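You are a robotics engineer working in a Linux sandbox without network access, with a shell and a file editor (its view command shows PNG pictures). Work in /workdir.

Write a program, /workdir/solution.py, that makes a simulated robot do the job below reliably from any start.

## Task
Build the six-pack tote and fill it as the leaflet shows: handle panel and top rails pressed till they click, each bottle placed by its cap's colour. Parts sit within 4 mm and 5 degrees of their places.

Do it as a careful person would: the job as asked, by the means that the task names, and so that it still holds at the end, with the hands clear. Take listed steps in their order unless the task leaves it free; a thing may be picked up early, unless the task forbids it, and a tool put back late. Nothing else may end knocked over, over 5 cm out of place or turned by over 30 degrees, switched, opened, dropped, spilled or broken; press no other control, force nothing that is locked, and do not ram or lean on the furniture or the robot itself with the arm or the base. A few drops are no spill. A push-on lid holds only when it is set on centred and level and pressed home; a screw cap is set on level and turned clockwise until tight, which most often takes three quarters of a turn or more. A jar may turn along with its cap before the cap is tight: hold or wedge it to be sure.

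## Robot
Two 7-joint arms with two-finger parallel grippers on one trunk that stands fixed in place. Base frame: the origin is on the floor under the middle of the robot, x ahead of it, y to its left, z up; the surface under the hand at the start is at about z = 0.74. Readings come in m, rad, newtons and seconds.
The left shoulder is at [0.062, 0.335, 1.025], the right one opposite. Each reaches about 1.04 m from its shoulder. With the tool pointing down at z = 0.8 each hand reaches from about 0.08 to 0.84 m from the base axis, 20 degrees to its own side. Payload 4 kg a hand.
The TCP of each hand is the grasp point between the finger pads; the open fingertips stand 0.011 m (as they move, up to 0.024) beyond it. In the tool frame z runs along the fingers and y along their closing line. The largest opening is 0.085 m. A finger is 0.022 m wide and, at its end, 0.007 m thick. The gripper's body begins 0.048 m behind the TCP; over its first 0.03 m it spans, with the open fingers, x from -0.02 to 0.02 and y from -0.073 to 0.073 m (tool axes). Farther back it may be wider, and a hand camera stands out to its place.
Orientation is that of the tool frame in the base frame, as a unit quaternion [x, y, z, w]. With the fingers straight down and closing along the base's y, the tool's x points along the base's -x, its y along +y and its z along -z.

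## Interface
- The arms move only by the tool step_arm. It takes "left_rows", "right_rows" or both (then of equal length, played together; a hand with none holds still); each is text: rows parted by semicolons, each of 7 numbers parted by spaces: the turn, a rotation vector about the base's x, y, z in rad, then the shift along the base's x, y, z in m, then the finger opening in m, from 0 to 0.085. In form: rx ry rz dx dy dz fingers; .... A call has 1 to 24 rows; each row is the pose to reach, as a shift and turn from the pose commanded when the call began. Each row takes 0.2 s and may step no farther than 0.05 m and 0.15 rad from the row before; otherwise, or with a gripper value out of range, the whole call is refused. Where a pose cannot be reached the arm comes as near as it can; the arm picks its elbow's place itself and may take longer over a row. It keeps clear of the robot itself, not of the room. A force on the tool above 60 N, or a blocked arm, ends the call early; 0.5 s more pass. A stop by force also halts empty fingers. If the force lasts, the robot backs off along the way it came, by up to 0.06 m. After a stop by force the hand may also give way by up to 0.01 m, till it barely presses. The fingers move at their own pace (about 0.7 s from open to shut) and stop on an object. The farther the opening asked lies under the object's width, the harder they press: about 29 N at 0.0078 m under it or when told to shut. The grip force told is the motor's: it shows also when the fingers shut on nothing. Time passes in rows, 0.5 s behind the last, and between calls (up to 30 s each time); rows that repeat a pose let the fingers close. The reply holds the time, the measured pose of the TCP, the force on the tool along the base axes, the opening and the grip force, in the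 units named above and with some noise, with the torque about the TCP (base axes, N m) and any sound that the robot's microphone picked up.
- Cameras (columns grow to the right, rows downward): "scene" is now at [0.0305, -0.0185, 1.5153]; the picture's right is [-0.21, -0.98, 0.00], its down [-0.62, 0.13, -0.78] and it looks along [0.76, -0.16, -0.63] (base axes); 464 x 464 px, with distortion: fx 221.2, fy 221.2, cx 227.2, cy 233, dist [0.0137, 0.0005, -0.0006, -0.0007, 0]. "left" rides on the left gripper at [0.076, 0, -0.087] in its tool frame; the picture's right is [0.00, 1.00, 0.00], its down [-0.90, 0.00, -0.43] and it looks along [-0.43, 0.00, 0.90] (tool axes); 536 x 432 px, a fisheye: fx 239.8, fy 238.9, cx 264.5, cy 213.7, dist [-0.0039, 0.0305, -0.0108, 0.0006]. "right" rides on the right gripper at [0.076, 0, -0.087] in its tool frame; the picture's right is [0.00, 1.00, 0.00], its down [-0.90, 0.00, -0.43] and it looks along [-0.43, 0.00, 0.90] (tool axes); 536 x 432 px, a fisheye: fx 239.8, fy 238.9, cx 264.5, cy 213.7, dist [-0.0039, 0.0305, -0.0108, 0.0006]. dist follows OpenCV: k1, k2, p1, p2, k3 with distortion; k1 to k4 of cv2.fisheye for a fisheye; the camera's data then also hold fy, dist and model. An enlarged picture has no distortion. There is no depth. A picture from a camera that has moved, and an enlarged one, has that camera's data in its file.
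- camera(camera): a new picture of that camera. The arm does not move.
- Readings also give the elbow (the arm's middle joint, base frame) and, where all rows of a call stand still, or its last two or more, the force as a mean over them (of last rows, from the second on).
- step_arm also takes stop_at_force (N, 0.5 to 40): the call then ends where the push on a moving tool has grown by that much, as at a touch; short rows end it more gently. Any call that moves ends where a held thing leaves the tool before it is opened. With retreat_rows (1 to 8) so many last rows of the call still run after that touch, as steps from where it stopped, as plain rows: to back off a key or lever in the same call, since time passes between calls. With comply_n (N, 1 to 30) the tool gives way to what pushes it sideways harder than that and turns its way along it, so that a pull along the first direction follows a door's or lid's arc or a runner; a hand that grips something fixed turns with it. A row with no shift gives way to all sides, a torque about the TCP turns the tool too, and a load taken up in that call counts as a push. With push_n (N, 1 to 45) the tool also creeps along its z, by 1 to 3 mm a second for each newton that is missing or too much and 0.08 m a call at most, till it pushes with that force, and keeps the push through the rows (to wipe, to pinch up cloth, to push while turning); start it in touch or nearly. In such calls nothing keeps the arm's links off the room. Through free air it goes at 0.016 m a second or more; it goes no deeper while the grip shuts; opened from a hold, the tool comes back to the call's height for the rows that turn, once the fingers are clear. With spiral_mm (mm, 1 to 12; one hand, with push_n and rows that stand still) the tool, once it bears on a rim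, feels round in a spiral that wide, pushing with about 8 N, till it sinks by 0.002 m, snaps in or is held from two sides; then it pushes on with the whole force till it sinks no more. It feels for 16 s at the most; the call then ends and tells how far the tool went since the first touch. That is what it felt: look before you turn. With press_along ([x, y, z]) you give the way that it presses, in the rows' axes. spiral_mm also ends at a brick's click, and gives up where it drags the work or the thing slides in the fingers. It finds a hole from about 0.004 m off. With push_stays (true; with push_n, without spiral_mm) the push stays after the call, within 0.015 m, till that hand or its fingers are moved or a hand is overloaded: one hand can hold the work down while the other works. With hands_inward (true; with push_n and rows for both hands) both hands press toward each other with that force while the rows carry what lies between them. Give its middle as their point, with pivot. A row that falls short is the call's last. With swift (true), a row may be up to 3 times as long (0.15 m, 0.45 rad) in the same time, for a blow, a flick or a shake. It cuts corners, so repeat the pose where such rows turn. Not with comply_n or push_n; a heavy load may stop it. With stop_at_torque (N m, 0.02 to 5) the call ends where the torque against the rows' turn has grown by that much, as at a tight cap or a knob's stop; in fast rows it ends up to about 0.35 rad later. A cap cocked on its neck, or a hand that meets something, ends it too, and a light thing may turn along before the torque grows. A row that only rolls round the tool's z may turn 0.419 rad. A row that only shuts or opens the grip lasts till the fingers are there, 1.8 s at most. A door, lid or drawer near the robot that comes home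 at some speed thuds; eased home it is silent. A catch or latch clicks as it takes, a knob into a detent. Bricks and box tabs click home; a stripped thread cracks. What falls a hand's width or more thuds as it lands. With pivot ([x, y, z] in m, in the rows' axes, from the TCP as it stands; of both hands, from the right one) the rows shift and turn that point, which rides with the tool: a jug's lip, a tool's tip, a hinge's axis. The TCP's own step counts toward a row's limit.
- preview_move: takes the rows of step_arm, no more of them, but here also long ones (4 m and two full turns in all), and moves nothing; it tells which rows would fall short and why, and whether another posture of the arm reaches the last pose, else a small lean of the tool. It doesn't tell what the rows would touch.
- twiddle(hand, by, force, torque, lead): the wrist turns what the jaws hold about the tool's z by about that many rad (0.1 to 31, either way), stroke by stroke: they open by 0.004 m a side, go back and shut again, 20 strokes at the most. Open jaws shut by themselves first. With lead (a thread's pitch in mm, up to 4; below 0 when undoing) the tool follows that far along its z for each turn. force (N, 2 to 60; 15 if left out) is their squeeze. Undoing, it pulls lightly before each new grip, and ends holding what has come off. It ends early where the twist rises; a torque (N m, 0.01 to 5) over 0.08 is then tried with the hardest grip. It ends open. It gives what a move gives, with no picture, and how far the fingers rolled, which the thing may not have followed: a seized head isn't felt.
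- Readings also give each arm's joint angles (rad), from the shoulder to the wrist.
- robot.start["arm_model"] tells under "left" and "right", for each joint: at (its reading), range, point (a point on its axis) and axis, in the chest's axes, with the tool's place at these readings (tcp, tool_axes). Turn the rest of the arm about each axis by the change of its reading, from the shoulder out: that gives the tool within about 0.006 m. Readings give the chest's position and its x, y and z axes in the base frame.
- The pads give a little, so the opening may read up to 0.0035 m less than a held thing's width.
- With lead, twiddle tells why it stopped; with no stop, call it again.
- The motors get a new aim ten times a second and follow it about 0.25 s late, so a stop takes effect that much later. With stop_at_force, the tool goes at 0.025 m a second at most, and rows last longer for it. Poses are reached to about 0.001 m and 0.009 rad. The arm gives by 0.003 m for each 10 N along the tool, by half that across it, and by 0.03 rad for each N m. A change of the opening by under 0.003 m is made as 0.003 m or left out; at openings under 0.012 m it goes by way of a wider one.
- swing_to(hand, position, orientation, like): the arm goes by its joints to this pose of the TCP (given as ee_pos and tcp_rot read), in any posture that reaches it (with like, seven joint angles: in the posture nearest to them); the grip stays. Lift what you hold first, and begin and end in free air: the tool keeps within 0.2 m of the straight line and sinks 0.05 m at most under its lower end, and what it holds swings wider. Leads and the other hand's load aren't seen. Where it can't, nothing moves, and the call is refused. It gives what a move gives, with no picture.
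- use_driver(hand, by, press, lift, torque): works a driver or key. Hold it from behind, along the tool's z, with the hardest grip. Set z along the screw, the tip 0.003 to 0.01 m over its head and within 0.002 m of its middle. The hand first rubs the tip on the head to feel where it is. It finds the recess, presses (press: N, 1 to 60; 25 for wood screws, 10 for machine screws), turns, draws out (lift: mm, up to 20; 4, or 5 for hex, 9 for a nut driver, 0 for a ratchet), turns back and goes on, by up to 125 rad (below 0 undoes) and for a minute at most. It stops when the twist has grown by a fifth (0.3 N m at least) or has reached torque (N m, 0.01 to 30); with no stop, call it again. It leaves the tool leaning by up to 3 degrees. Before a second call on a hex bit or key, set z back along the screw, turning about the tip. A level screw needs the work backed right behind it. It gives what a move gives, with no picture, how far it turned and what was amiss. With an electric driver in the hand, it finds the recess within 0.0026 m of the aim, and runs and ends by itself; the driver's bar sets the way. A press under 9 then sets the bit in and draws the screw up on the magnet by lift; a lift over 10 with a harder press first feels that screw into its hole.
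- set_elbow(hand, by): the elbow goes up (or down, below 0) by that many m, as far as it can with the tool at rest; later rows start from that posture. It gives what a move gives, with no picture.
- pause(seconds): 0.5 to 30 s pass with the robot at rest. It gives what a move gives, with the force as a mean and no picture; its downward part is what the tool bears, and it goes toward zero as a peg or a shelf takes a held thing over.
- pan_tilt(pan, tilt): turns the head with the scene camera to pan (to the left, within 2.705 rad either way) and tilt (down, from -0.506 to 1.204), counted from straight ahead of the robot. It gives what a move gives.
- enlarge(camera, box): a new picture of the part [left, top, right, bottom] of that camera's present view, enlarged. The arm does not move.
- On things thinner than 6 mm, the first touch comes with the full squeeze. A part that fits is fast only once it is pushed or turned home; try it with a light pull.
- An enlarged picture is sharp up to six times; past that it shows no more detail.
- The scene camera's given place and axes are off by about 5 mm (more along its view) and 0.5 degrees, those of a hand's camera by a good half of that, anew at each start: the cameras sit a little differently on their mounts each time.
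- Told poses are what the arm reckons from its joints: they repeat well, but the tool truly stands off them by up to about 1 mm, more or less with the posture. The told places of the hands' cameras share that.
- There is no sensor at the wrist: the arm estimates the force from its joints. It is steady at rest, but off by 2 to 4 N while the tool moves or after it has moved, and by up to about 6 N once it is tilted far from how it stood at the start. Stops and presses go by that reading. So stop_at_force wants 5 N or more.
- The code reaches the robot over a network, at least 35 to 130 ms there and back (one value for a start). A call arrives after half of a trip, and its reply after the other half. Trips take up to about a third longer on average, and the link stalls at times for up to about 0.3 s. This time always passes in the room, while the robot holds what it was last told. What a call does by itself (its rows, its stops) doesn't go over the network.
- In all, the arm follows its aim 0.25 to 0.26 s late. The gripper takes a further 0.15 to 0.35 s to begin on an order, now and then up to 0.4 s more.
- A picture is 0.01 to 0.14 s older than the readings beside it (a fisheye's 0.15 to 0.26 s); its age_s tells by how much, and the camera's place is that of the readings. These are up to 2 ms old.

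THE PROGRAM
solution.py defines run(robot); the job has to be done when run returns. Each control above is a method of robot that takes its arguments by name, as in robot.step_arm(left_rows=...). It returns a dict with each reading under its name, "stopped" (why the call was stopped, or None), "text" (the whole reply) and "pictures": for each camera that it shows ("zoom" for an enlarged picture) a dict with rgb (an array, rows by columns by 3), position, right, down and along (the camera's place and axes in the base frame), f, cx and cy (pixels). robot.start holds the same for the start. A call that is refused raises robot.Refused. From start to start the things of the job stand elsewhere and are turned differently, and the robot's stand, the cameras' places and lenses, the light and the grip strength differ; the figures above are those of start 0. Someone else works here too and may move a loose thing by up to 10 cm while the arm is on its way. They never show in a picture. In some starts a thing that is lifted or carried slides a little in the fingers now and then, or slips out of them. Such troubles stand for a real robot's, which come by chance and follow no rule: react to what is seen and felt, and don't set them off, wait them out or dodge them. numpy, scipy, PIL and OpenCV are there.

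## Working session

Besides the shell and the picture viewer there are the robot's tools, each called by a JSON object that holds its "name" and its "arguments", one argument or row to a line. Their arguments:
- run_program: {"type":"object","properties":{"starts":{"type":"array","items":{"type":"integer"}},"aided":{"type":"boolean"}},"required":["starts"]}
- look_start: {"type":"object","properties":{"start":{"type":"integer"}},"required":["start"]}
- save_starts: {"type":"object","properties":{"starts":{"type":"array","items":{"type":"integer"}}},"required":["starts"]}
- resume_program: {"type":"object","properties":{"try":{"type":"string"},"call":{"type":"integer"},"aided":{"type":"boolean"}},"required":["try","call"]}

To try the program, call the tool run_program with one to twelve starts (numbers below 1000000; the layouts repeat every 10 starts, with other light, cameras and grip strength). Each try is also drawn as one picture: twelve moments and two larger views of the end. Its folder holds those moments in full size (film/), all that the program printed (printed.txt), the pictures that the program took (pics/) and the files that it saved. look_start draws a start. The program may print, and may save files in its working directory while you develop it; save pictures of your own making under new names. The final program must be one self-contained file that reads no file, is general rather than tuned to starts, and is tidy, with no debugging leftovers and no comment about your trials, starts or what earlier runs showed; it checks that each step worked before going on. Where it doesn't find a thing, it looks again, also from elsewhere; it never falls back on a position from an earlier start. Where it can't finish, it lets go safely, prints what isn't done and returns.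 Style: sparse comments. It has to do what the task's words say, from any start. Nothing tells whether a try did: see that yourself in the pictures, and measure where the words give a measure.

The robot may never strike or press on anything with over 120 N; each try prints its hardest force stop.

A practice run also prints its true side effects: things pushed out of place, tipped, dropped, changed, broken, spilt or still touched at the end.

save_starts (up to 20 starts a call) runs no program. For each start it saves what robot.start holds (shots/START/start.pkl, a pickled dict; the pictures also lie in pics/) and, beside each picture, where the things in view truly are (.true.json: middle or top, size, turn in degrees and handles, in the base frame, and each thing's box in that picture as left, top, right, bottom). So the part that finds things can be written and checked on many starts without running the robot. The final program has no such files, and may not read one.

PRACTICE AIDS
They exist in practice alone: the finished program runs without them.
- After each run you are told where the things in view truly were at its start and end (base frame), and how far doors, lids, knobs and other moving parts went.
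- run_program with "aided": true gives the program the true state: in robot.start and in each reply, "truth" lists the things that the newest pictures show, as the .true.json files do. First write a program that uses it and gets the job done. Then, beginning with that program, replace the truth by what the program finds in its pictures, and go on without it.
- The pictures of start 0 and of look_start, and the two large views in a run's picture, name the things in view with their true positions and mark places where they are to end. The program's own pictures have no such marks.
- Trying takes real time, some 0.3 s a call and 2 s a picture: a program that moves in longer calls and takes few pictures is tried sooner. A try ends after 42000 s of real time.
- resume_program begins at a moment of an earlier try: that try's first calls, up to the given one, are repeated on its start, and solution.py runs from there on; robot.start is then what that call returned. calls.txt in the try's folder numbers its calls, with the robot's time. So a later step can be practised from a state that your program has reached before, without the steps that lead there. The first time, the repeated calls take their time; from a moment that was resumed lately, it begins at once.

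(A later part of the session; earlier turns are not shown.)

```bash
cd /workdir; cat src/h_job.py | sed -n 1,520p
```

```text
# ---------------------------------------------------------------- the job

IN_HAND = spread(4, 0.5, 4, 0.4, 3, 0.4)
IN_TOTE = spread(0.6, 0.5, 0.3, 0.4, 0.2, 0.3)
GROOVED = (HANDLE_PANEL, PLAIN, NAMED)
CLICKING = (HANDLE_PANEL, TOP_RAIL)
WOODWORK = ([(END_PANEL, flat(0, END_AT * MM, 0, 180)), (END_PANEL, flat(0, -END_AT * MM, 0))]
            + [(CROSS_DIVIDER, flat(0, side * DIVIDER_AT * MM, 0)) for side in (-1, 1)] + [(HANDLE_PANEL, flat(0, 0, 0, 90))]
            + [(kind, flat(side * SLAT_AT * MM, 0, level * SLAT_HEIGHT * MM, 90))
               for level, kind in enumerate((PLAIN, NAMED, PLAIN)) for side in (1, -1)])
RAILS = [(TOP_RAIL, flat(0, side * (END_AT + 3) * MM, WALL * MM)) for side in (-1, 1)]
CELLS = [flat(x * MM, y * MM, 0) for x in (36, -36) for y in (70, 0, -70)]


def likes(kind, T):
    """The poses in which a part looks the same as at T."""
    yaws = range(0, 360, 15) if kind in BOTTLES.values() else [0] if kind is END_PANEL else [0, 180]
    return [(T @ flat(0, 0, 0, yaw), 0) for yaw in yaws]


def pushed_side(A, B):
    """The side, as a heading in its own frame, from which two fingers push a thing from A to B; None if they cannot."""
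    step = (A - B)[:2, 3]
    against = math.atan2(step[1], step[0]) / DEG
    side = 90 * round((against - yaw_of(A)) / 90) % 360
    steady = np.linalg.norm(step) > 0.08 * abs(wrap(yaw_of(A) - yaw_of(B))) * DEG
    return side if steady and all(abs(wrap(against - yaw_of(T) - side)) < 22 for T in (A, B)) else None


def behind(shape, side):
    """Tool poses, in a flat thing's frame, with the open fingertips just over the table at one of its sides."""
    out, found = turn("z", side)[:, 0], []
    for lean, roll in product((0, 10, 20, 30, *range(35, 57, 3)), (0, 180)):
        corner = out * ((shape.hull @ out).max() + (np.ptp(shape.hull[:, 2]) - 3 * MM) * np.tan(lean * DEG) + 5 * MM)
        corner[2] = shape.hull[:, 2].min() + 3 * MM
        found.append((pose(corner, pointing(side, lean)) @ pose((0.011, 0, -0.011), turn("z", roll)), lean / 100))
    return found


def fingertips_at(point, heading, lean):
    """The tool pose at which the closed fingertips bear on a point from above."""
    return pose(point, pointing(heading, lean)) @ pose((0.011 * (lean > 0), 0, -0.024))


def on_top(point, leans, step=30):
    """Tool poses with the closed fingertips on a point, each with a cost."""
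    return [(fingertips_at(point, heading, lean), lean / 60) for heading, lean in product(range(0, 360, step), leans)]


class Job(Bench):
    def __init__(self, robot):
        super().__init__(robot)
        self.steps, self.setbacks, self.trouble, self.barred = [], 0, None, []

    def loose(self, kind):
        return [t for t in self.things if t.kind is kind and t.seat is None]

    def standing(self, thing):
        return Stage([(thing.T, 0)], self.around(thing), [thing.kind.wide, thing.kind.thickness], 0.03, (0, OUTWARD), thing.away,
                     heavy=thing.round)

    def seated(self, kind, T, obstacles):
        return Stage(likes(kind, T), obstacles, [kind.loose, kind.thickness], (self.over(kind, T, 20) - T)[2, 3])

    def over(self, kind, T, height):
        """The pose above T at which a part is so many mm short of meeting the tote."""
        return raised(T, self.floor.T[2, 3] + kind.entry + height * MM - T[2, 3])

    def plans(self, holds, first, last, arms=None):
        """After setbacks, chance has a say in the grasp, and those that an arm did not get to are left out."""
        holds = [(T, cost + 0.3 * self.setbacks * self.rng.random()) for T, cost in holds]
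        return (plan for plan in plans(arms or self.arms.values(), holds, first, last) if not any(
            arm is plan.arm and np.less(apart(T, plan.start @ plan.grasp), (90, 20)).all() for arm, T in self.barred))

    def choose(self, holds, first, last, arms=None):
        return next(self.plans(holds, first, last, arms), None)

    @property
    def holder(self):
        return next((arm for arm in self.arms.values() if arm.load), None)

    # ------------------------------------------------------------ making room

    def clearance(self, pieces):
        """A function that tells how far points on the table are from these pieces and from its edge."""
        def cells(points):
            return np.clip((np.asarray(points)[..., :2] - (0.2, -1.2)) / 0.003, 0, (399, 799)).round().astype(np.int32)

        free = np.zeros((800, 400), np.uint8)
        cv2.fillConvexPoly(free, cells(self.rim), 1)
        for shape, T in pieces:
            cv2.fillConvexPoly(free, cv2.convexHull(cells(apply(T, shape.hull))), 0)
        distance = cv2.distanceTransform(free, cv2.DIST_L2, 5) * 0.003
        return lambda points: distance[cells(points)[..., 1], cells(points)[..., 0]]

    def work_place(self):
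        """A pose for the floor at which the arms reach all of the tote, and its walls leave room to take the slats."""
        clear = self.clearance(pieces_of(t for t in self.things if t not in self.family(self.floor) and t.kind is not TOP_RAIL))
        left, right = self.arms["left"], self.arms["right"]
        slats = np.reshape([apply(t.T, [(-0.03, 0, 0), (0.03, 0, 0)]) for t in self.loose(PLAIN)], (-1, 2, 3))

        def mark(T):
            way = min(clear(apply(between(self.floor.T, T, s), FLOOR.wires)).min() for s in (0.25, 0.5, 0.75))
            reach = min(left.slack(T @ pose((0, END_AT * MM, 0.125), pointing(0, 0))),
                        right.slack(T @ pose((SLAT_AT * MM, 0, 0.16), pointing(90, 7))))
            beside = (np.abs(apply(inv(T), slats)) - FLOOR.box[-1])[..., :2].max((1, 2)).min(initial=0.06)
            return (3 * min(way, 0.008) + 3 * min(clear(apply(T, FLOOR.wires)).min(), 0.028) + 2 * min(reach, 0.035) + beside
                    - 0.1 * apart(T, self.floor.T)[0] * MM - 0.015 * (pushed_side(self.floor.T, T) is None))

        places = [flat(*place, self.floor.T[2, 3], yaw_of(self.floor.T)) for place in grid(self.floor.T[:3, 3], 0.24, 0.008)
                  if 0.55 < place[0] < 0.72 and abs(place[1] + 0.15) < 0.2]
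        best = max(places, key=mark)
        return best if mark(best) > mark(self.floor.T) + 0.018 else self.floor.T

    def push_plan(self, thing, goals):
        """The best push to one of these goals, with two fingers behind a thing, from the side that suits the first of them."""
        side = pushed_side(thing.T, goals[0][0])
        goals = [(T, cost) for T, cost in goals if pushed_side(thing.T, T) == side]
        return side is not None and self.choose(behind(thing.shape, side), Stage([(thing.T, 0)], self.around(), [WIDE], 0.04),
                                                Stage(goals, self.around(*self.family(thing)), [WIDE], 0.04))

    def draw_plan(self, thing, goals):
        """The best way to take a flat thing to one of these goals, with the fingertips on a rail or hooked in the floor's middle slot."""
        holds = on_top(RAIL_HEIGHT * MM * UP, range(0, 61, 10))
        if thing is self.floor:
            holds = on_top((0, 0.013 * unit(offset(thing.T, goals[0][0])[:2])[1], -2 * MM), (30, 40, 50), 180)
        return self.choose(holds, Stage([(thing.T, 0)], self.around(thing), [0], 0.03),
                           Stage(goals, self.around(*self.family(thing)), [0], 0.03))

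    def draw(self, arm, T, step):
        """Presses the closed fingertips on a thing at T and takes it along over the table."""
        arm.move(raised(T, -0.006), speed=0.003, stop_at_force=6)
        arm.move(arm.aim, arm.aim, shifted(arm.aim, step), speed=0.005, push_n=7, press_along=[0, 0, -1])
        arm.move(raised(arm.aim, 0.05), speed=0.01)
        arm.resync()

    def push(self, thing, plan):
        """Slides a flat thing over the table, with two fingers behind it or the closed ones on top."""
        arm, stopped = plan.arm, None
        self.approach(thing, plan)
        T = thing.T @ plan.grasp
        arm.move(raised(T, 0.025))
        if plan.widths[0]:
            stopped = arm.move(T, speed=0.004, stop_at_force=6) or arm.move(
                plan.goal @ pose(-5 * MM * unit(plan.grasp[:3, 3] * (1, 1, 0))) @ plan.grasp, speed=0.005, stop_at_force=25)
            arm.move(raised(arm.aim, 0.045), speed=0.015)
        else:
            self.draw(arm, T, (plan.goal - thing.T)[:3, 3] * (1, 1, 0))
        put(self.family(thing), thing.T if stopped else plan.goal)
        self.find(thing)
        note("pushed", thing.name, bool(plan.widths[0]), T, plan.goal, thing.T)

    def relay(self, thing, holds, spots, onward):
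        """A plan that sets a thing down at one of these spots, from which there is a plan onward."""
        here, table = self.standing(thing), Stage([], self.around(thing), [thing.kind.loose], 0.03)
        for _ in range(24 if self.choose(holds, here, anywhere()) else 0):
            then = onward(spots[:200])
            if not then:
                spots = spots[200:]
                continue
            table.poses = likes(thing.kind, then.start)
            plan = self.choose(holds, here, table)
            if plan:
                return plan
            spots = [(T, cost) for T, cost in spots if apart(T, then.start)[0] > 30 or apart(T, then.start)[1] > 10 and not thing.round]

    def bring_near(self, bottle, last):
        """Moves a bottle to where a hand can take it by its neck to the last stage; tells whether it did."""
        def onward(spots):
            turned = [(T, cost) for spot, cost in spots for T, _ in likes(bottle.kind, spot)]
            return self.choose([(then.grasp, 0)], Stage(turned, others, [bottle.kind.wide], 0.03, heavy=True), anywhere(), [then.arm])

        holds, others = [hold for hold in grasps(bottle.kind) if by_neck(hold[0])], self.around(bottle)
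        then, places = self.choose(holds, anywhere(), last), self.top[::7, :2]
        spots = [(flat(*place, self.height), 2 * np.linalg.norm(place - bottle.T[:2, 3]) - 20 * min(room, 0.09))
                 for place, room in zip(places, self.clearance(others[:-1])(places)) if room > 0.05]
        plan = then and self.relay(bottle, holds, sorted(spots, key=lambda spot: spot[1]), onward)
        if plan:
            note("RELAY", bottle.name, plan.arm.name, plan.cost, plan.start, plan.goal, then.arm.name, then.cost)
            self.take(bottle, plan)
            self.put_down(plan.arm, plan.goal)
        return bool(plan)

    def stow(self, rail, floor, keep_free):
        """Brings a rail to a free place from which it can later be put on the tote at this floor pose."""
        for dearest in 4 * [1.5] + 2 * [np.inf]:
            self.lay_rails()
            if self.rail_ready(rail, floor, keep_free, dearest):
                return
        raise Trouble("a top rail does not come within reach")

    def rail_ready(self, rail, floor, keep_free, dearest):
        """Tells whether a rail lies well enough; if not, moves it one step on."""
        others = [t for t in self.things if t not in (rail, *self.family(self.floor))]
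        clear, open_now = self.clearance(pieces_of(others) + keep_free), self.clearance(self.around(rail)[:-1])
        line = np.outer(np.linspace(-0.08, 0.08, 9), (1, 0, 0))
        later = (self.around(rail, self.floor, *(t for t in others if t.base)) + [(FLOOR, floor)]
                 + [(kind.shape, floor @ seat) for kind, seat in WOODWORK])
        last = self.seated(TOP_RAIL, floor @ RAILS[0][1], later)

        def onward(spots):
            first = Stage(spots, later + [(RAIL, floor @ seat) for _, seat in RAILS], [TOP_RAIL.wide], 0.03)
            return next(plans(self.arms.values(), grasps(TOP_RAIL), first, last), None)

        def slide_in(spots, planner):
            least = min(open_now(apply(rail.T, line)).min() - 3 * MM, 0.02)
            goals = [(T, 8 * min(np.linalg.norm(apply(T, line[2:-2]) - arm.shoulder, axis=1).min() for arm in self.arms.values()))
                     for T in spots if apart(T, rail.T)[0] > 30
                     and all(open_now(apply(between(rail.T, T, s), line)).min() > least for s in (0.25, 0.5, 0.75))]
            return goals and planner(rail, sorted(goals, key=lambda goal: goal[1])[:150])

        plan = clear(apply(rail.T, line)).min() > 0.022 and onward([(rail.T, 0)])
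        if plan and plan.cost < dearest:
            return True
        places, spots = grid(rail.T[:3, 3], 0.4, 0.016), []
        for angle in range(-90, 90, 10):
            R = flat(0, 0, self.height, yaw_of(rail.T) + angle)
            rooms = clear(places[:, None] + apply(R, line)[:, :2]).min(1)
            spots += [(shifted(R, (*place, 0)), 2 * np.linalg.norm(place - rail.T[:2, 3]) + 20 * max(0.045 - room, 0) + abs(angle) / 200)
                      for place, room in zip(places, rooms) if room > 0.025 and place[0] < 0.88]
        spots.sort(key=lambda spot: spot[1])
        carry = self.relay(rail, grasps(TOP_RAIL), [(T, cost) for T, cost in spots if apart(T, rail.T)[0] > 40], onward)
        then = carry and onward([(carry.goal, 0)])
        if plan and not (then and then.cost < plan.cost - 0.15):
            return True
        slide = (not carry or carry.cost > 2) and slide_in([T for T, _ in spots if pushed_side(rail.T, T) in (90, 270)], self.push_plan)
        if not (slide or carry):
            slide = slide_in([T for T, _ in spots if apart(T, rail.T)[1] < 2], self.draw_plan)
        if slide:
            self.push(rail, slide)
        elif carry:
            self.take(rail, carry)
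            self.put_down(carry.arm, carry.goal)
        else:
            raise Trouble("no hand gets at a top rail")
        return False

    def make_room(self):
        """Draws the floor and the rails to where the arms can work on them."""
        for _ in range(4):
            self.lay_rails()
            goal = self.work_place()
            note("work place", goal)
            if apart(goal, self.floor.T)[0] < 13:
                break
            swept = [(FLOOR, between(self.floor.T, goal, s)) for s in np.linspace(0, 1, 5)]
            for rail in self.loose(TOP_RAIL):
                if gap(rail.placed(), swept) < 0.012:
                    self.stow(rail, goal, swept)
            plan = self.push_plan(self.floor, [(goal, 0)]) or self.draw_plan(self.floor, [(goal, 0)])
            if not plan:
                raise Trouble("the floor is out of reach")
            self.push(self.floor, plan)
        else:
            raise Trouble("the floor does not slide")
        for rail in self.loose(TOP_RAIL):
            self.stow(rail, self.floor.T, self.floor.placed())

    # ------------------------------------------------------------ taking and putting

    def approach(self, thing, plan):
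        """Brings the hand up to a thing and measures it from there."""
        arm, before = plan.arm, thing.T
        self.park(self.other(arm))
        arm.grip(plan.widths[0])
        try:
            self.travel(arm, thing.away(thing.T @ plan.grasp, 0.045))
            if arm.flipped:
                self.park(arm)
                raise Trouble(f"the {arm.name} arm has flipped over")
< truncated lines 271-277 >
...thing.fallen:
            found = alone = self.match(thing, views, [thing.T @ flip for flip in thing.shape.unlike])
            self.settle(thing, views)
        else:
            found = self.measure(family, views)
            alone = self.measure([thing], views, IN_RACK, (3, 1.2)) if thing.base else found
        note("approach", thing.name, found, alone, offset(before, thing.T) / spread(1, 1, 1, 1, 1, 1))
        if not found and thing.fallen or thing.base and found > 0.6 and alone < 0.5:
            self.lose(thing)
        elif min(found, alone) < 0.5:
            self.find(thing)
        elif max(apart(before @ plan.grasp, thing.T @ plan.grasp)) < 12:
            return
        raise Trouble(f"the {thing.name} was not where it had been")

    def close_on(self, thing, plan):
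        arm, T = plan.arm, thing.T @ plan.grasp
        arm.move(thing.away(T, 0.04))
        blocked = arm.move(T, speed=0.005, stop_at_force=8) and apart(arm.T, T)[0] > 2.5
        if blocked or not arm.seize(thing, plan.grasp, plan.widths[1]):
            note("no grip", blocked, arm.width / MM)
            arm.grip(plan.widths[0])
            arm.move(thing.away(T, 0.045), speed=0.01)
            raise Trouble(f"the fingers did not close on the {thing.name}")
        note("took", arm.width / MM, arm.squeeze, offset(T, arm.T) / spread(1, 1, 1, 1, 1, 1))

    def take(self, thing, plan):
        arm = plan.arm
        self.approach(thing, plan)
        self.close_on(thing, plan)
        thing.base, thing.bound, thing.origin = None, None, thing.T
        if thing.round:
            self.draw_near(arm)
        for _ in range(6):
            rise = next((h for h in np.arange(0.03, 0.2, 0.005) if gap(thing.placed(raised(thing.T, h)), self.around(thing)) > 0.013), 0.03)
            arm.move(raised(arm.aim, rise), speed=0.008, **({"stop_at_force": 20} if thing.fallen else {}))
            if not thing.fallen or self.gauge(arm):
                break

    def draw_near(self, arm):
        """Brings a far bottle in just over the table, as the shoulder hardly lifts it at full stretch."""
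        start = T = raised(arm.aim, 6 * MM)
        step, others = 5 * MM * unit((arm.shoulder - T[:3, 3]) * (1, 1, 0)), self.around(arm.load)[:-1]
        while arm.stretch(T) > 0.62 and gap(arm.pieces(T) + arm.load.placed(T @ arm.hold), others) > 0.015:
            T = shifted(T, step)
        if T is not start:
            arm.move(start, T, speed=0.003)
            note("near", (T - start)[:3, 3] / MM, apart(arm.T, T))

    def swung(self, holder, angles):
        """The poses of a held part that has turned between the fingers."""
        return [tilted(holder.T, (0, 0, 0.017), angle) @ holder.hold for angle in angles]

    def slid(self, holder, view):
        """Guesses of how a held part sits after it has slid and turned between the fingers."""
        thing = holder.load
        if thing.round:
            return [T @ pose(by * UP) for T in self.swung(holder, range(-44, 45, 4)) for by in (-0.014, -0.005, 0.005, 0.014)]
        poses = [shifted(T, holder.T[:3, :3] @ (x, 0, z)) for T in self.swung(holder, range(-180, 180, 6))
                 for x, z in grid(np.array([0, 0.01]), 0.04, 0.008)]
        poses = [T for T in poses if thing.shape.holds(apply(inv(T) @ holder.T, PAD[::2] + (0, holder.width / 2 - 2 * MM, 0))).any()]
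        order = np.argsort(-coverage(thing.shape, [Clues(view, thing.shape.colour, self.around(thing))], poses)) if poses else []
        return self.swung(holder, range(-90, 91, 9)) + [poses[i] for i in order[:24:2]]

    def gauge(self, holder):
        """Measures how a part sits in the fingers; tells whether that is as it was thought."""
        thing, before = holder.load, holder.load.T
        views = [self.eyes.look("scene", thing.corners(), 0.05)]
        views += [self.eyes.look(name) for name, arm in self.arms.items() if not arm.resting]
        if self.match(thing, views, [thing.T @ flip for flip in thing.shape.unlike]) < 0.75:
            if not self.match(thing, views, [thing.T] + self.slid(holder, views[0])):
                raise Trouble(f"the {thing.name} is not seen in the hand")
        if thing.kind is NAMED and thing.fallen:
            self.read_name(thing, views)
        holder.hold = inv(holder.T) @ thing.T
        note("gauge", offset(before, thing.T) / spread(1, 1, 1, 1, 1, 1))
        return np.linalg.norm(apply(before - thing.T, thing.shape.hull), axis=1).max() < 0.01

    def slipped(self, arm):
        """Keeps a part that still hangs in the fingers after a slip; else takes the hand off it."""
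        thing, arm.load = arm.load, None
        thing.bound, thing.fallen = None, True
        if abs(arm.grip(0) - arm.held_width) < (7 if thing.round else 3) * MM:
            arm.load, arm.held_width = thing, arm.width
            if thing.round:
                arm.hold = arm.hold @ pose(-0.015 * UP)
                thing.T = arm.T @ arm.hold
            with suppress(Trouble):
                self.gauge(arm)
                if gap(thing.placed(), self.around(thing)) > 8 * MM:
                    return
            if thing.round:
                return
            arm.load = None
        self.lose(thing)
        arm.grip(min(arm.width + 0.012, WIDE))
        arm.move(raised(arm.aim, 0.05), speed=0.01)

    def release(self, arm):
        thing, arm.load = arm.load, None
        arm.grip(min(arm.held_width + thing.kind.loose - thing.kind.thickness + MM, WIDE))
        arm.move(raised(arm.aim, 0.045), speed=0.01)

    def put_down(self, arm, T):
        thing = arm.load
        if max(apart(raised(T, (thing.T - T)[2, 3]), thing.T)) > 2.5:
            self.travel(arm, raised(T, 0.03 if thing.round else 0.025) @ inv(arm.hold), 0.025)
        arm.carry(raised(T, -0.015 if thing.round else -MM), speed=0.003, stop_at_force=6)
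        self.release(arm)
        if not (thing.round or thing.kind is TOP_RAIL and T[2, 2] > 0.99):
            return self.lose(thing)
        thing.T, thing.fallen = flat(*thing.T[:2, 3], self.height, yaw_of(thing.T)), False
        if self.measure([thing], [self.eyes.look(arm.name)]) < 0.5:
            self.find(thing)

    def free_spots(self, thing, turns, width):
        """A stage of places on the bare table where a thing can be set down, turned in one of these ways."""
        clear, spots = self.clearance(self.around(thing)[:-1]), []
        for R in turns:
            corners = np.vstack([apply(pose(R=R) @ T, shape.wires[::4]) for shape, T in thing.pieces])
            middle = np.r_[corners[:, :2].mean(0), corners[:, 2].min()]
            places = np.vstack([self.top[::7], thing.T[:3, 3] + middle]) * (1, 1, 0) + self.height * UP - middle
            spots += [(pose(place, R), (20 if thing.round else 1) * np.linalg.norm((place - thing.T[:3, 3])[:2]) - 20 * min(room, 0.05))
                      for place, room in zip(places, clear(places[:, None] + corners).min(1)) if room > 0.015 and place[0] < 0.85]
        return Stage(sorted(spots, key=lambda spot: spot[1])[:120], self.around(thing), [min(width + 0.012, WIDE), width], 0.03)

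    def set_aside(self, arm):
        """Puts what a hand holds down on the bare table."""
        thing = arm.load
        level = flat(0, 0, 0, yaw_of(thing.T)) if thing.T[2, 2] > 0.95 or thing.round else thing.T
        spots = self.free_spots(thing, [turn("z", yaw) @ level[:3, :3] for yaw in (0, -30, 30, -60, 60)], arm.held_width)
        plan = self.choose([(inv(arm.hold), 0)], anywhere(), spots, [arm])
        if not plan:
            raise Trouble(f"there is no room to put the {thing.name} down")
        self.put_down(arm, plan.goal)

    # ------------------------------------------------------------ getting fallen parts back

    def pickings(self, thing, poses):
        """Ways to take a part, at one of these poses, by whatever edges offer."""
        return merge(*(self.plans(holds, Stage(poses, self.around(thing), [min(width + 0.012, WIDE), width], 0.045, away=thing.away), anywhere())
                       for width, holds in pinches(thing.kind).items()), key=lambda plan: plan.cost)

    def meeting(self, thing, holder, grasp, width, last):
        """Where and how the other hand can take a part over; it has a goal if that grasp suits the last stage."""
        def beside(grasp, width, *widths):
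            return anywhere(hand_at(grasp, width) + hand_at(backed(grasp, 0.04), width), widths, 4 * MM)

        taker, kind, eye = self.other(holder), thing.kind, self.eyes.place("scene")[:3, 3]
        first, final = beside(grasp, min(width + 0.012, WIDE), kind.wide + 0.006, kind.thickness), self.choose(grasps(kind), anywhere(), last)
        stages = [(last, 0), (beside(final.grasp, kind.wide + 0.006, kind.wide), 3), (anywhere(), 4)] if final else []
        for stage, extra in stages:
            tried = []
            for plan in islice(self.plans(pinches(kind)[kind.thickness] if extra else grasps(kind), first, stage, [taker]), 60):
                if all(apart(plan.grasp, other)[1] > 12 for other in tried) and len(tried) < 8:
                    tried.append(plan.grasp)
                    found = midair([(holder, grasp), (taker, plan.grasp)], thing, self.around(thing), self.height, eye)
                    if found:
                        return plan._replace(cost=plan.cost + found[0] + extra, start=found[1], goal=None if extra else plan.goal)

    def hand_over(self, holder, last):
        """Passes a part from hand to hand till one holds it by its top edge, fit for the last stage."""
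        thing = holder.load
        thing.fallen = True
        if thing.round:
            return self.go_on(holder, last)
        for _ in range(8):
            plan = self.meeting(thing, holder, inv(holder.hold), holder.held_width, last)
            if not plan:
                self.set_aside(holder)
                break
            taker = plan.arm
            note("MEET", holder.name, plan.cost, plan.start, plan.start @ inv(holder.hold), plan.start @ plan.grasp, plan.goal is not None)
            self.park(taker)
            taker.grip(plan.widths[0])
            self.travel(holder, plan.start @ inv(holder.hold), 0.025)
            if not self.gauge(holder):
                continue
            self.travel(taker, backed(thing.T @ plan.grasp, 0.06))
            if not self.gauge(holder):
                continue
            self.close_on(thing, plan)
            holder.load = None
            holder.grip(min(holder.held_width + 0.012, WIDE))
            holder.move(backed(holder.aim, 0.06), speed=0.008)
            self.park(holder)
            holder = taker
            if self.gauge(holder) and plan.goal is not None:
                thing.bound, thing.fallen = inv(self.floor.T) @ plan.goal, False
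                return
        raise Trouble(f"the {thing.name} does not pass from hand to hand")

    def go_on(self, arm, last):
        """Goes on with a bottle that has slid in the fingers if it is close to the tote; else sets it down to take it afresh."""
        bottle = arm.load
        close = self.clearance(self.floor.placed())(bottle.T[:3, 3]) < 0.04 and bottle.T[2, 3] > self.floor.T[2, 3] - 5 * MM
        plan = close and self.choose([(inv(arm.hold), 0)], anywhere(), last, [arm])
        if not plan:
            self.set_aside(arm)
            raise Trouble(f"the {bottle.name} keeps sliding")
        bottle.bound, bottle.fallen = inv(self.floor.T) @ plan.goal, False

    def slides(self, thing, tries):
        """Steps along the table that would give a fallen part more room, the best first; long ones after short ones have failed."""
        known, points = self.around(thing), apply(thing.T, thing.shape.skin[0])
        relief, middle, face = Relief(known, self.height), points.mean(0), thing.T[:3, 1] * np.sign(thing.T[2, 1])
        level = levelled(thing.T, thing.shape.skin[0].mean(0)) if face[2] > 0.75 else thing.T
        clear = self.clearance([(shape, T) for shape, T in known if apply(T, shape.hull)[:, 2].max() > points[:, 2].min() + 3 * MM])
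        lying, goals = apply(level, thing.shape.skin[0]), []
        for heading in math.atan2(face[1], face[0]) / DEG + (np.arange(0, 360, 15) if face[2] > 0.75 else np.r_[80:101:5, 260:281:5]):
            way = turn("z", heading)[:, 0]
            for distance in np.arange(0.03, min(leeway(np.vstack([points, apply(thing.T, thing.shape.wires)]), way, known), 0.19), 0.015):
                step = distance * way
                if not self.on_table([middle + step], 0.07)[0] and step[0] < 0:
                    break
                cost = (3 - 4 * tries) * distance - 20 * min(clear(lying + step).min(), 0.06) + 8 * max((middle + step)[0] - 0.66, 0)
                rise = relief.rise((lying + step)[None])[0] * (face[2] > 0.75)
                goals.append((shifted(level, step + rise * UP), cost))
        goals = sorted(goals, key=lambda goal: goal[1])[:max(len(goals) // 2, 30):len(goals) // 60 + 1]
        for T in chain((plan.start for plan in islice(self.pickings(thing, goals), 8)), (T for T, _ in goals)):
            yield (T - level)[:3, 3] * (1, 1, 0)

    def drag(self, thing, tries):
        """Slides a fallen part to where there is room to take it, with the closed fingertips on top of it or behind it."""
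        points, normals = apply(thing.T, thing.shape.skin[0]), unit(thing.shape.skin[1]) @ thing.T[:3, :3].T
        wires, middle, back, tried = apply(thing.T, thing.shape.wires), points.mean(0), inv(thing.T), []
        tops = points[(normals[:, 2] > 0.85) & (np.ptp(wires[:, 2]) < 0.045)]
        tops = tops[np.argsort(np.linalg.norm((tops - middle)[:, :2], axis=1))[:25:3]]
        pressed = [(back @ T, cost + 20 * np.linalg.norm((point - middle)[:2])) for point in tops for T, cost in on_top(point, (0, 15, 30, 45))]

        def from_behind(way):
            across = np.cross(way, UP)
            heights = {max(middle[2] - depth * MM, wires[:, 2].min() + least * MM) for depth, least in ((0, 3.5), (14, 2), (28, 2))}
            for aside, height in product(np.arange(-3, 4) * 0.007, heights):
                met = wires[(np.abs((wires - middle) @ across - aside) < 0.009) & (wires[:, 2] > height + MM)]
                tip = middle + (((met - middle) @ way).min(initial=0) - 0.02) * way + aside * across
                for heading, lean in product(range(0, 360, 45), (0, 8, 16, 28, 40)) if len(met) else ():
                    tip[2] = height + 0.011 * math.sin(lean * DEG)
                    T = backed(pose(tip, pointing(math.atan2(way[1], way[0]) / DEG + heading, lean)), 0.024)
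                    if gap(hand_at(shifted(T, 0.025 * way), 0)[:1], thing.placed(), 0) < -2 * MM:
                        yield back @ T, lean / 60 + 30 * abs(aside) + 1.5 * (height > min(heights))

        def stroke(holds, step, obstacles):
            ends = Stage([(thing.T, 0)], obstacles, [0], 0.045), Stage([(shifted(thing.T, step), 0)], self.around(thing), [0], 0.045)
```

```bash
cd /workdir; cat src/h_job.py | sed -n 520,1005p
```

```text
            ends = Stage([(thing.T, 0)], obstacles, [0], 0.045), Stage([(shifted(thing.T, step), 0)], self.around(thing), [0], 0.045)
            return next((plan for plan in islice(self.plans(holds, *ends), 20) if all(
                gap(hand_at(shifted(thing.T, s * step) @ plan.grasp, 0), self.around(thing)) > MM for s in np.linspace(0, 1, 12))), None)

        for step in self.slides(thing, tries):
            if len(tried) < 12 and all(np.linalg.norm(step - other) > 0.01 for other in tried):
                tried.append(step)
        strokes = chain(((stroke(from_behind(unit(step)), step + 0.01 * unit(step), self.around()), step, False) for step in tried),
                        ((stroke(pressed, step, self.around(thing)), step, True) for step in tried))
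        plan, step, pressing = next((option for option in strokes if option[0]), (None,) * 3)
        if not plan:
            raise Trouble(f"the {thing.name} lies where no hand gets at it")
        note("DRAG", plan.arm.name, bool(pressing), step / MM, thing.T @ plan.grasp)
        self.approach(thing, plan)
        arm, T = plan.arm, thing.T @ plan.grasp
        arm.move(raised(T, 0.012), speed=0.005, stop_at_force=8)
        if pressing:
            self.draw(arm, T, step)
        else:
            arm.move(T, speed=0.003, stop_at_force=6)
            arm.move(shifted(arm.aim, step + 0.01 * unit(step)), speed=0.005, stop_at_force=12)
            arm.move(shifted(arm.aim, -0.005 * unit(step)), raised(arm.aim, 0.06), speed=0.01)
        thing.origin, thing.T = thing.T, shifted(thing.T, step)
        self.lose(thing)

    def stand_up(self, bottle):
        """Raises a bottle that has fallen over by its neck, with its foot on the table."""
        known, axis = self.around(bottle), bottle.T[:3, 2]
        relief, hinge = Relief(known, self.height), unit(np.cross(axis, UP))

        def way(step):
            for share in np.linspace(0, 1, 10)[1:]:
                turned = Rotation.from_rotvec(share * math.acos(axis[2]) * hinge).as_matrix()
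                T = pose(bottle.T[:3, 3] + share * step, turned @ bottle.T[:3, :3])
                yield raised(T, relief.rise(apply(T, bottle.shape.wires)[None])[0] + 2 * MM)

        clear, steps = self.clearance(known[:-1]), np.c_[grid(np.zeros(2), 0.18, 0.03), np.zeros(169)]
        steps = [step for step in steps if clear(bottle.T[:3, 3] + step) > 0.045 and step @ axis >= 2 * abs(step @ hinge)]
        for step in sorted(steps, key=lambda step: np.linalg.norm(step) + 3 * max(bottle.T[0, 3] + step[0] - 0.75, 0))[:12]:
            poses = list(way(step))
            upright = Stage([(poses[-1], 0)], known, [bottle.kind.wide], 0.03)
            for plan in islice(self.plans(grasps(bottle.kind), self.standing(bottle), upright), 12):
                if all(plan.arm.slack(T @ plan.grasp) > 0 and gap(hand_at(T @ plan.grasp, 0.03), known) > 2 * MM for T in poses):
                    note("STAND", plan.arm.name, plan.cost, step / MM, bottle.T @ plan.grasp)
                    self.approach(bottle, plan)
                    self.close_on(bottle, plan)
                    plan.arm.carry(*[between(bottle.T @ inv(plan.start), np.eye(4), s) @ T for s, T in zip(np.linspace(0, 1, 9), poses)], speed=0.012)
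                    plan.arm.carry(raised(poses[-1], -3 * MM), speed=0.003, stop_at_force=6)
                    self.release(plan.arm)
                    bottle.origin = bottle.T
                    return self.lose(bottle)
        raise Trouble(f"the {bottle.name} lies where no hand gets at it")

    def pass_on(self, thing, last):
        """Takes a part by any edge and hands it over till its grip suits the last stage; tells whether there was a way."""
        options = []
        for plan in islice(self.pickings(thing, [(thing.T, 0)]), 80):
            if len(options) < 6 and all(plan.arm is not other.arm or apart(plan.grasp, other.grasp)[1] > 25
                                        or apart(plan.grasp, other.grasp)[0] > 40 for _, other in options):
                then = self.meeting(thing, plan.arm, plan.grasp, plan.widths[1], last)
                options.append((plan.cost + (then.cost if then else 99), plan))
        note("options", np.array([cost for cost, _ in options]))
        cost, plan = min(options, key=lambda option: option[0], default=(99, None))
        if cost < 90:
            note("PICK", plan.arm.name, plan.cost, plan.widths[1] / MM, thing.T @ plan.grasp)
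            self.take(thing, plan)
            self.hand_over(plan.arm, last)
        return cost < 90

    def retrieve(self, thing, last):
        """Gets a fallen part back into a hand, held by its top edge, fit for the last stage."""
        for tries in range(4):
            self.review()
            if thing.round and thing.T[2, 2] < 0.9:
                self.stand_up(thing)
                continue
            plan = self.choose(grasps(thing.kind), self.standing(thing), last)
            if plan:
                note("DIRECT", plan.arm.name, plan.cost)
                bound = inv(self.floor.T) @ plan.goal
                self.take(thing, plan)
                if max(apart(inv(plan.arm.hold), plan.grasp)) < 8:
                    thing.bound, thing.fallen = bound, False
                    return
                return self.hand_over(plan.arm, last)
            if thing.round:
                plan = self.choose(grasps(thing.kind), self.standing(thing), anywhere())
                if not plan:
                    break
                self.take(thing, plan)
                self.set_aside(plan.arm)
                continue
            if self.pass_on(thing, last):
                return
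            self.drag(thing, tries)
        raise Trouble(f"the {thing.name} cannot be taken up again")

    def lay_rails(self):
        """Sees that the hands are empty and that the loose rails lie flat on the table."""
        if self.holder:
            self.set_aside(self.holder)
        self.review()
        for rail in self.loose(TOP_RAIL):
            if rail.fallen:
                self.retrieve(rail, self.free_spots(rail, [turn("z", yaw) for yaw in range(0, 360, 30)], TOP_RAIL.thickness))
                self.put_down(self.holder, self.floor.T @ rail.bound)

    # ------------------------------------------------------------ fitting parts

    def place_of(self, kind, seat):
        """The pose of a seat, going by the end panels where they hold the part."""
        T = self.floor.T @ seat
        ends = {t.seat[1, 3] > 0: t.T @ inv(t.seat) for t in self.things if t.kind is END_PANEL and t.seat is not None}
        if kind is TOP_RAIL:
            return ends[seat[1, 3] > 0] @ seat
        if kind in GROOVED:
            a, b = (apply(ends[side > 0], (seat[0, 3], side * END_AT * MM, WALL * MM)) for side in (-1, 1))
            along = (b - a) * np.sign(seat[1, 0])
            return flat(*(a + b)[:2] / 2, T[2, 3], np.arctan2(along[1], along[0]) / DEG)
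        return T

    def watch(self, holder, goal):
        """Brings the other hand's camera to where it best sees the held part meet the tote."""
        arm, held = self.other(holder), holder.load
        marks = self.marks(held, goal)
        holder_eye = self.eyes.place(holder.name)[:3, 3]
        things = pieces_of(self.things) + holder.pieces()
        seen = [~hidden(holder_eye, points, things, -0.7 * MM) for points in marks]
        standing = self.around() + holder.pieces() + holder.pieces(goal @ inv(holder.hold))
        options = []
        for target, heading, lean, distance in product([p.mean(0) for p in marks[::2]], range(0, 360, 20), (20, 35, 50, 65, 78), (0.1, 0.16)):
            T = pose(target, pointing(heading, lean)) @ pose((-0.03, 0, -distance))
            if arm.slack(T) > 0.02 and not arm.swivel(T):
                camera = T @ self.eyes.riding[arm.name]
                mark = 0
                for points, known in zip(marks, seen):
                    sight = unit(points - camera[:3, 3])
                    fresh = np.linalg.norm(np.cross(sight, unit(points - holder_eye)), axis=1)
                    shown = ~hidden(camera[:3, 3], points, things + hand_at(T, arm.width)[:1], -0.7 * MM) & (sight @ camera[:3, 2] > 0.7)
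                    mark += np.sqrt(np.sum(shown * np.where(known, fresh, 1.3) / np.linalg.norm(points - camera[:3, 3], axis=1)))
                options.append((mark - abs(arm.twist(T)) / 40, T))
        tries = 0
        for _, T in sorted(options, key=lambda option: -option[0]):
            if gap(arm.pieces(T), standing, 0.035) > 0.03 and tries < 8:
                tries += 1
                if route(arm, T, self.around() + holder.pieces()):
                    note("watch", T)
                    try:
                        return self.travel(arm, T)
                    except Trouble:
                        self.park(arm)

    def marks(self, held, goal):
        """Points of the held part, and of the tote, round each end of the edge that goes in first."""
        own, tote = (np.vstack([apply(T, shape.wires) for shape, T in pieces])
                     for pieces in (held.placed(), pieces_of(self.family(self.floor))))
        half, marks = held.shape.hull[:, 0].max(), []
        for side in (-1, 1):
            spot = apply(self.over(held.kind, goal, 0), (side * half, 0, 0))
            for points in (own, tote):
                marks.append(points[np.argsort(np.linalg.norm(points - spot, axis=1))[:40:2]])
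        return marks

    def sight(self, thing, goal, reach, holder=None):
        """Measures the tote and a part over or in it, in the same pictures."""
        tote = [t for t in self.family(self.floor) if t is not thing]
        marks = np.vstack(self.marks(thing, goal))
        views = [self.eyes.look("scene", np.vstack([thing.corners(), together(tote).corners()]))]
        for name, arm in self.arms.items():
            if not arm.resting:
                eye = self.eyes.place(name)[:3, 3]
                shown = marks[~hidden(eye, marks, pieces_of(self.things) + hand_at(arm.T, arm.width)[:1], -0.7 * MM)]
                views.append(self.eyes.look(name, shown if reach < 5 and len(shown) > 8 else None, 0.02))
        doubt = spread(3, 3, 3, 2, 2, 0.001) if thing.round else IN_HAND if holder else spread(1.5, 1.5, 2, 1, 1, 1)
        for again in (False, True):
            grip = pose(inv(thing.T)[:3] @ holder.T[:, 3]) if holder else np.eye(4)
            body = Body([(shape, inv(grip) @ T) for shape, T in thing.pieces], thing.T @ grip, doubt)
            whole = together(tote, ON_TABLE * 0.5)
            fit(views, [whole, body], self.around(thing, *tote), (reach, 2, 1.2), CAMERA_DOUBT)
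            note("sight", whole.support, whole.seen, body.support, body.seen, offset(self.floor.T, whole.T) / spread(1, 1, 1, 1, 1, 1),
                 offset(thing.T @ grip, body.T) / spread(1, 1, 1, 1, 1, 1))
            if body.support > 0.78 or whole.support < 0.55 or thing.round or again:
                break
            self.match(thing, views, [thing.T] + (self.swung(holder, range(-33, 34, 6)) if holder else [
                raised(tilted(thing.T, (0, 0, 0), pitch), height) for pitch, height in product((-9, -4, 0, 4, 9), (0.012, 0.03))]))
        if min(whole.support, body.support) < 0.5:
            return False
        put(tote, whole.T)
        ends = [t for t in tote if t.kind is END_PANEL]
        if holder and thing.kind in GROOVED + (TOP_RAIL,):
            bodies = [Body(END, self.floor.T @ t.seat, IN_TOTE) for t in ends]
            fit(views, bodies + [body], self.around(thing, *ends), (2, 1.2))
            for end, fitted in zip(ends, bodies):
                end.T = fitted.T
        thing.T = body.T @ inv(grip)
        if holder:
            holder.hold = inv(holder.T) @ thing.T
        return True

    def arrive(self, arm, T):
        """Brings the load down to a pose, again and again till it is there exactly."""
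        foot = arm.load.shape.hull
        foot = foot[foot[:, 2] < foot[:, 2].min() + MM]
        for _ in range(4):
            arm.carry(shifted(T, 7 * MM * UP), T, T, speed=0.004)
            miss = np.abs(apply(T, foot) - apply(arm.load.T, foot))[:, :2].max()
            if miss < 0.35 * MM:
                break

    def off_seat(self, thing, T):
        """How far the corners of a part, or a bottle's middle, are off their places: sideways, and the highest."""
        corners = thing.shape.ball[0][None] if thing.round else thing.shape.hull
        misses = apply(thing.T, corners) - apply(T, corners)
        return np.linalg.norm(misses[:, :2], axis=1).max(), misses[:, 2].max()

    def thread(self, arm, seat, shake):
        """Sets a slat or the handle panel into the grooves, one end after the other; tells whether both are in."""
        thing = arm.load
        side = np.sign(apply(inv(thing.T), self.eyes.place(arm.name)[:3, 3])[0] - inv(arm.hold)[0, 3])
        corner = np.array([side * 107.5 * MM, 0, 0])

        def at(height, inward, tilt):
            T = self.over(thing.kind, self.place_of(thing.kind, seat), height)
            return tilted(T @ pose((-side * inward * MM, 0, 0)), corner, side * tilt)

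        self.arrive(arm, at(3, 1.5, 2.6))
        if not self.sight(thing, self.place_of(thing.kind, seat), 2, arm):
            return False
        self.arrive(arm, at(2, 1.5, 2.6))
        sway = np.array([0, 1, 0, -1] * 3) * shake
        first_end = [at(0.5 - 0.4 * i, 1.5, 2.6) @ pose((0, s, 0)) for i, s in enumerate(sway)]
        second_end = [tilted(at(-4.5, -1.3, 1.3 - 0.11 * i), corner, s / 0.215 / DEG, "z") for i, s in enumerate(sway)]
        if not arm.carry(*first_end, at(-4.5, 1.5, 2.6), stop_at_force=8):
            arm.carry(at(-4.5, -1.3, 2.6), at(-4.5, -1.3, 1.5), *second_end, at(-5, -1, 0), speed=0.003, stop_at_force=10)
        note("thread", offset(at(0, 0, 0), thing.T) / spread(1, 1, 1, 1, 1, 1))
        return self.sight(thing, self.place_of(thing.kind, seat), 8, arm) and self.off_seat(thing, at(-2, 0, 0))[1] < 0

    def aim_at(self, arm, seat):
        """Brings a part that goes in straight to just over its seat; tells whether it was seen there."""
        kind = arm.load.kind
        self.arrive(arm, self.over(kind, self.place_of(kind, seat), 4))
        seen = self.sight(arm.load, self.place_of(kind, seat), 2, arm)
        if seen:
            self.arrive(arm, self.over(kind, self.place_of(kind, seat), 3))
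        return seen

    def insert(self, arm, seat):
        thing, kind = arm.load, arm.load.kind

        def over(height):
            return self.over(kind, self.place_of(kind, seat), height)

        aside = 0.012 * thing.round * np.sign(seat[0, 3]) * self.floor.T[:3, 0]
        self.travel(arm, shifted(over(20), aside) @ inv(arm.hold), 0.03)
        self.watch(arm, self.place_of(kind, seat))
        for attempt in range(5):
            goal, shake = self.place_of(kind, seat), min(attempt, 2) * 0.7 * MM
            if not self.sight(thing, goal, 12, arm):
                self.find(self.floor)
                if not self.gauge(arm):
                    thing.bound = None
                raise Trouble(f"the {kind.name} is not seen over the tote")
            if not attempt:
                stood = self.floor.T
            room = gap(hand_at(self.floor.T @ seat @ inv(arm.hold), arm.width), self.around(thing))
            note("room", room / MM, apart(stood, self.floor.T)[0])
            if room < -MM or apart(stood, self.floor.T)[0] > 10:
                thing.bound = None
                raise Trouble(f"the {kind.name} needs another grip")
            if self.thread(arm, seat, shake) if kind in GROOVED else self.aim_at(arm, seat):
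                goal = self.place_of(kind, seat)
                feel = [over(0.5 - 0.15 * i) @ pose(shake * about(2, 0.9 * i)[:, 0]) for i in range(18)]
                arm.carry(*feel if shake and kind not in GROOVED else (), raised(goal, -MM), speed=0.004, stop_at_force=10)
                note("down", offset(goal, thing.T) / spread(1, 1, 1, 1, 1, 1), arm.force)
                if self.sight(thing, goal, 8, arm):
                    sideways, high = self.off_seat(thing, self.place_of(kind, seat))
                    note("seat", sideways / MM, high / MM)
                    if sideways < 3 * MM and high < (7 if kind in CLICKING else 3.2) * MM or self.hangs(thing, goal):
                        return
            arm.move(raised(arm.aim, (over(14) - thing.T)[2, 3]), speed=0.008)
        raise Trouble(f"the {kind.name} does not go in")

    def hangs(self, thing, T):
        """Whether a slat is well inside both grooves, and only has to go farther down."""
        corners = apply(inv(T) @ thing.T, thing.shape.hull) - thing.shape.hull
        return (thing.kind in (PLAIN, NAMED) and np.abs(corners[:, 1]).max() < 2.5 * MM and np.abs(corners[:, 0]).max() < 8 * MM
                and (T[2, 3] - self.floor.T[2, 3]) + corners[:, 2].max() < (WALL - 8) * MM)

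    def touch(self, thing, along):
        """Brings the closed fingertips just over a place on a part's top edge; tells the arm and the pose at which they touch."""
        holds = [(fingertips_at((along + aside, 0, thing.kind.top), heading, lean), lean / 20 + 20 * abs(aside))
                 for heading, lean, aside in product(range(0, 360, 90), (0, 8, 16, 24), (0, -0.012, 0.012))]
        plan = self.choose(holds, Stage([(thing.T, 0)], self.around(thing), [0], 0.03), anywhere())
        if not plan:
            raise Trouble(f"no hand gets at the {thing.name}")
        arm = plan.arm
        self.park(self.other(arm))
        arm.grip(0)
        self.travel(arm, raised(thing.T @ plan.grasp, 0.03))
        self.check(thing)
        arm.move(raised(thing.T @ plan.grasp, 0.012), speed=0.005)
        return arm, thing.T @ plan.grasp

    def tamp(self, thing):
        """Pushes down the higher end of a part that has stuck short of its seat."""
        seat, half = self.floor.T @ thing.seat, thing.shape.hull[:, 0].max()
        along = 0.65 * half * np.sign(thing.T[2, 0]) * (abs(thing.T[2, 0]) > 0.01)
        arm, touch = self.touch(thing, along)
        high = (apply(thing.T, (along, 0, 0)) - seat[:3, 3])[2]
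        arm.move(raised(touch, -high - 4 * MM), speed=0.003, stop_at_force=14 + 4 * min(self.setbacks, 4))
        note("tamped", along, high / MM, (arm.T - touch)[:3, 3] / MM)
        thing.T = between(thing.T, seat, np.clip((touch - arm.T)[2, 3] / max(high, MM), 0, 1))
        arm.move(raised(touch, 0.03), speed=0.01)

    def press(self, thing):
        """Presses a part home till it clicks."""
        self.review()
        arm, touch = self.touch(thing, (0, 0.03, -0.03)[self.setbacks % 3])
        force = arm.force
        arm.move(raised(touch, -0.008), speed=0.002, stop_at_force=6)
        for _ in range(14):
            stopped = arm.move(raised(arm.aim, -4 * MM), speed=0.002)
            if self.clicks() or stopped or (arm.force - force)[2] > 50 or (touch - arm.T)[2, 3] > 0.014:
                break
        note("pressed", (arm.T - touch)[:3, 3] / MM, arm.force - force, self.clicks())
        arm.move(raised(touch, 0.04), speed=0.01)
        if not self.clicks():
            raise Trouble(f"the {thing.name} does not click")

    def clicks(self):
        return sum("snap" in sound or "click" in sound for arm in self.arms.values() for sound in arm.heard)

    def check(self, thing):
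        """Tells whether a part is down in its seat; one that is not even in line with it counts as fallen."""
        if not self.sight(thing, self.floor.T @ thing.seat, 5):
            self.find(self.floor)
            if not self.sight(thing, self.floor.T @ thing.seat, 8):
                self.lose(thing)
                raise Trouble(f"the {thing.name} is not in its place")
        seat = self.floor.T @ thing.seat
        sideways, high = self.off_seat(thing, seat)
        note("CHECK", thing.name, offset(seat, thing.T) / spread(1, 1, 1, 1, 1, 1))
        if sideways < 4.5 * MM and high < (7 if thing.kind in CLICKING and not self.clicks() else 3.5) * MM:
            thing.T = seat
            return True
        if not self.hangs(thing, seat) and (sideways > 6 * MM or high > 9 * MM):
            thing.base, thing.seat, thing.fallen = None, None, True
            raise Trouble(f"the {thing.name} does not sit in its place")
        return False

    def fetch(self, kind, last, relays=2):
        """Picks up a part of this kind in a grip that suits its seat."""
        self.review()
        for thing in self.loose(kind):
            if thing.fallen:
                return self.retrieve(thing, last())
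        stage = last()
        options = [(self.choose(grasps(kind), self.standing(thing), stage), thing) for thing in self.loose(kind)]
        plan, thing = min((pair for pair in options if pair[0]), key=lambda pair: pair[0].cost, default=(None, None))
        if kind in BOTTLES.values() and relays and not (plan and by_neck(plan.grasp)):
            if any(self.bring_near(bottle, stage) for bottle in sorted(self.loose(kind), key=lambda bottle: bottle.T[0, 3])):
                return self.fetch(kind, last, relays - 1)
        if not plan:
            if self.setbacks and any(self.pass_on(thing, stage) for thing in self.loose(kind) if not thing.round):
                return
            self.make_room()
            raise Trouble(f"no {kind.name} can be brought to its place")
        note("PLAN", kind.name, plan.arm.name, plan.cost, plan.start @ plan.grasp, plan.goal @ plan.grasp)
        bound = inv(self.floor.T) @ plan.goal
        self.take(thing, plan)
        thing.bound = bound

    def sitting(self, seat):
        return next((t for t in self.things if t.seat is not None and apart(t.seat, seat)[0] < 1), None)

    def missing(self):
        return [(kind, seat) for kind, seat in self.steps if not (self.sitting(seat) and self.sitting(seat).fitted)]

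    def fit_next(self):
        """Takes the next part to its seat, going on from wherever an earlier attempt ended."""
        def last():
            return self.seated(kind, self.floor.T @ seat, self.around(*(t for t in self.loose(kind) if t.fallen), self.holder and self.holder.load))

        kind, seat = self.missing()[0]
        if not self.sitting(seat):
            if self.holder and self.holder.load.kind is not kind:
                self.set_aside(self.holder)
            if not self.holder:
                self.fetch(kind, last)
            elif self.setbacks % 3 == 2:
                self.holder.load.bound = None
            if self.holder.load.bound is None:
                self.hand_over(self.holder, last())
            arm, thing = self.holder, self.holder.load
            for each in self.arms.values():
                each.heard = []
            self.insert(arm, thing.bound)
            self.release(arm)
            thing.base, thing.seat = self.floor, thing.bound
        thing = self.sitting(seat)
        if not self.check(thing):
            self.tamp(thing)
        elif kind in CLICKING and not self.clicks():
            self.press(thing)
        else:
            thing.fitted = True
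            return
        if not self.check(thing):
            raise Trouble(f"the {thing.name} is not down in its seat")
        thing.fitted = kind not in CLICKING or self.clicks() > 0

    def inspect(self):
        """With the hands clear, looks from all sides whether the rails and the bottles have stayed in their places."""
        self.park_free()
        self.find(self.floor)
        tote = self.family(self.floor)
        views = [self.eyes.look("scene", together(tote).corners())]
        for arm in self.arms.values():
            with suppress(Trouble):
                self.peer(arm, raised(self.floor.T, 0.1)[:3, 3], -70 * arm.side, 40, 0.26)
                views.append(self.eyes.look(arm.name))
            self.park(arm)
        self.measure(tote, views)
        for thing in tote:
            if thing.round or thing.kind is TOP_RAIL:
                body = Body(thing.pieces, thing.T, spread(2, 2, 2, 1, 1, 0.001 if thing.round else 1))
                fit(views, [body], self.around(thing), (6, 2, 1.2), spacing=4)
                note("final", thing.name, body.support, body.seen, offset(thing.T, body.T) / spread(1, 1, 1, 1, 1, 1))
                if body.seen > 60 and (body.support < 0.35 or body.support > 0.7 and apart(body.T, thing.T)[0] > 4):
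                    thing.fitted = False

    def persist(self, step):
        """Tries a step again for as long as that makes sense."""
        for self.setbacks in range(16):
            if self.setbacks % 8 == 0:
                self.barred = []
            try:
                if isinstance(self.trouble, Slipped):
                    arm, self.trouble = self.trouble.arm, None
                    self.slipped(arm)
                return step()
            except (Trouble, self.robot.Refused) as trouble:
                note("AGAIN", trouble)
                self.trouble = trouble
        raise self.trouble

    def prepare(self):
        self.persist(self.survey)
        colours = self.persist(self.read_leaflet)
        self.steps = WOODWORK + RAILS + [(BOTTLES[colours[i]], CELLS[i]) for i in (1, 0, 2, 4, 3, 5)]
        self.persist(self.make_room)

    def build(self):
        for _ in range(2 * len(self.steps)):
            self.persist(self.fit_next)
            if not self.missing():
                self.persist(self.inspect)
            if not self.missing():
                return
        raise Trouble("parts keep coming out of their places")

    def let_go(self):
        """Puts down what is still in a hand, and takes the hands away."""
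        for arm in self.arms.values():
            with suppress(Trouble, self.robot.Refused):
                if arm.load:
                    self.set_aside(arm)
            with suppress(Trouble, self.robot.Refused):
                if arm.load:
                    arm.move(raised(arm.aim, self.height - arm.load.corners()[:, 2].min()), speed=0.004, stop_at_force=6)
                    self.release(arm)
            arm.load = None
            with suppress(Trouble, self.robot.Refused):
                self.park(arm)


def run(robot):
    job = Job(robot)
    try:
        job.prepare()
        job.build()
        print("The tote is built and filled.")
    except (Trouble, robot.Refused) as trouble:
        print(f"Stopped, as {trouble}. Not in place:", ", ".join(kind.name for kind, _ in job.missing()) or "all parts")
    finally:
        job.let_go()
```

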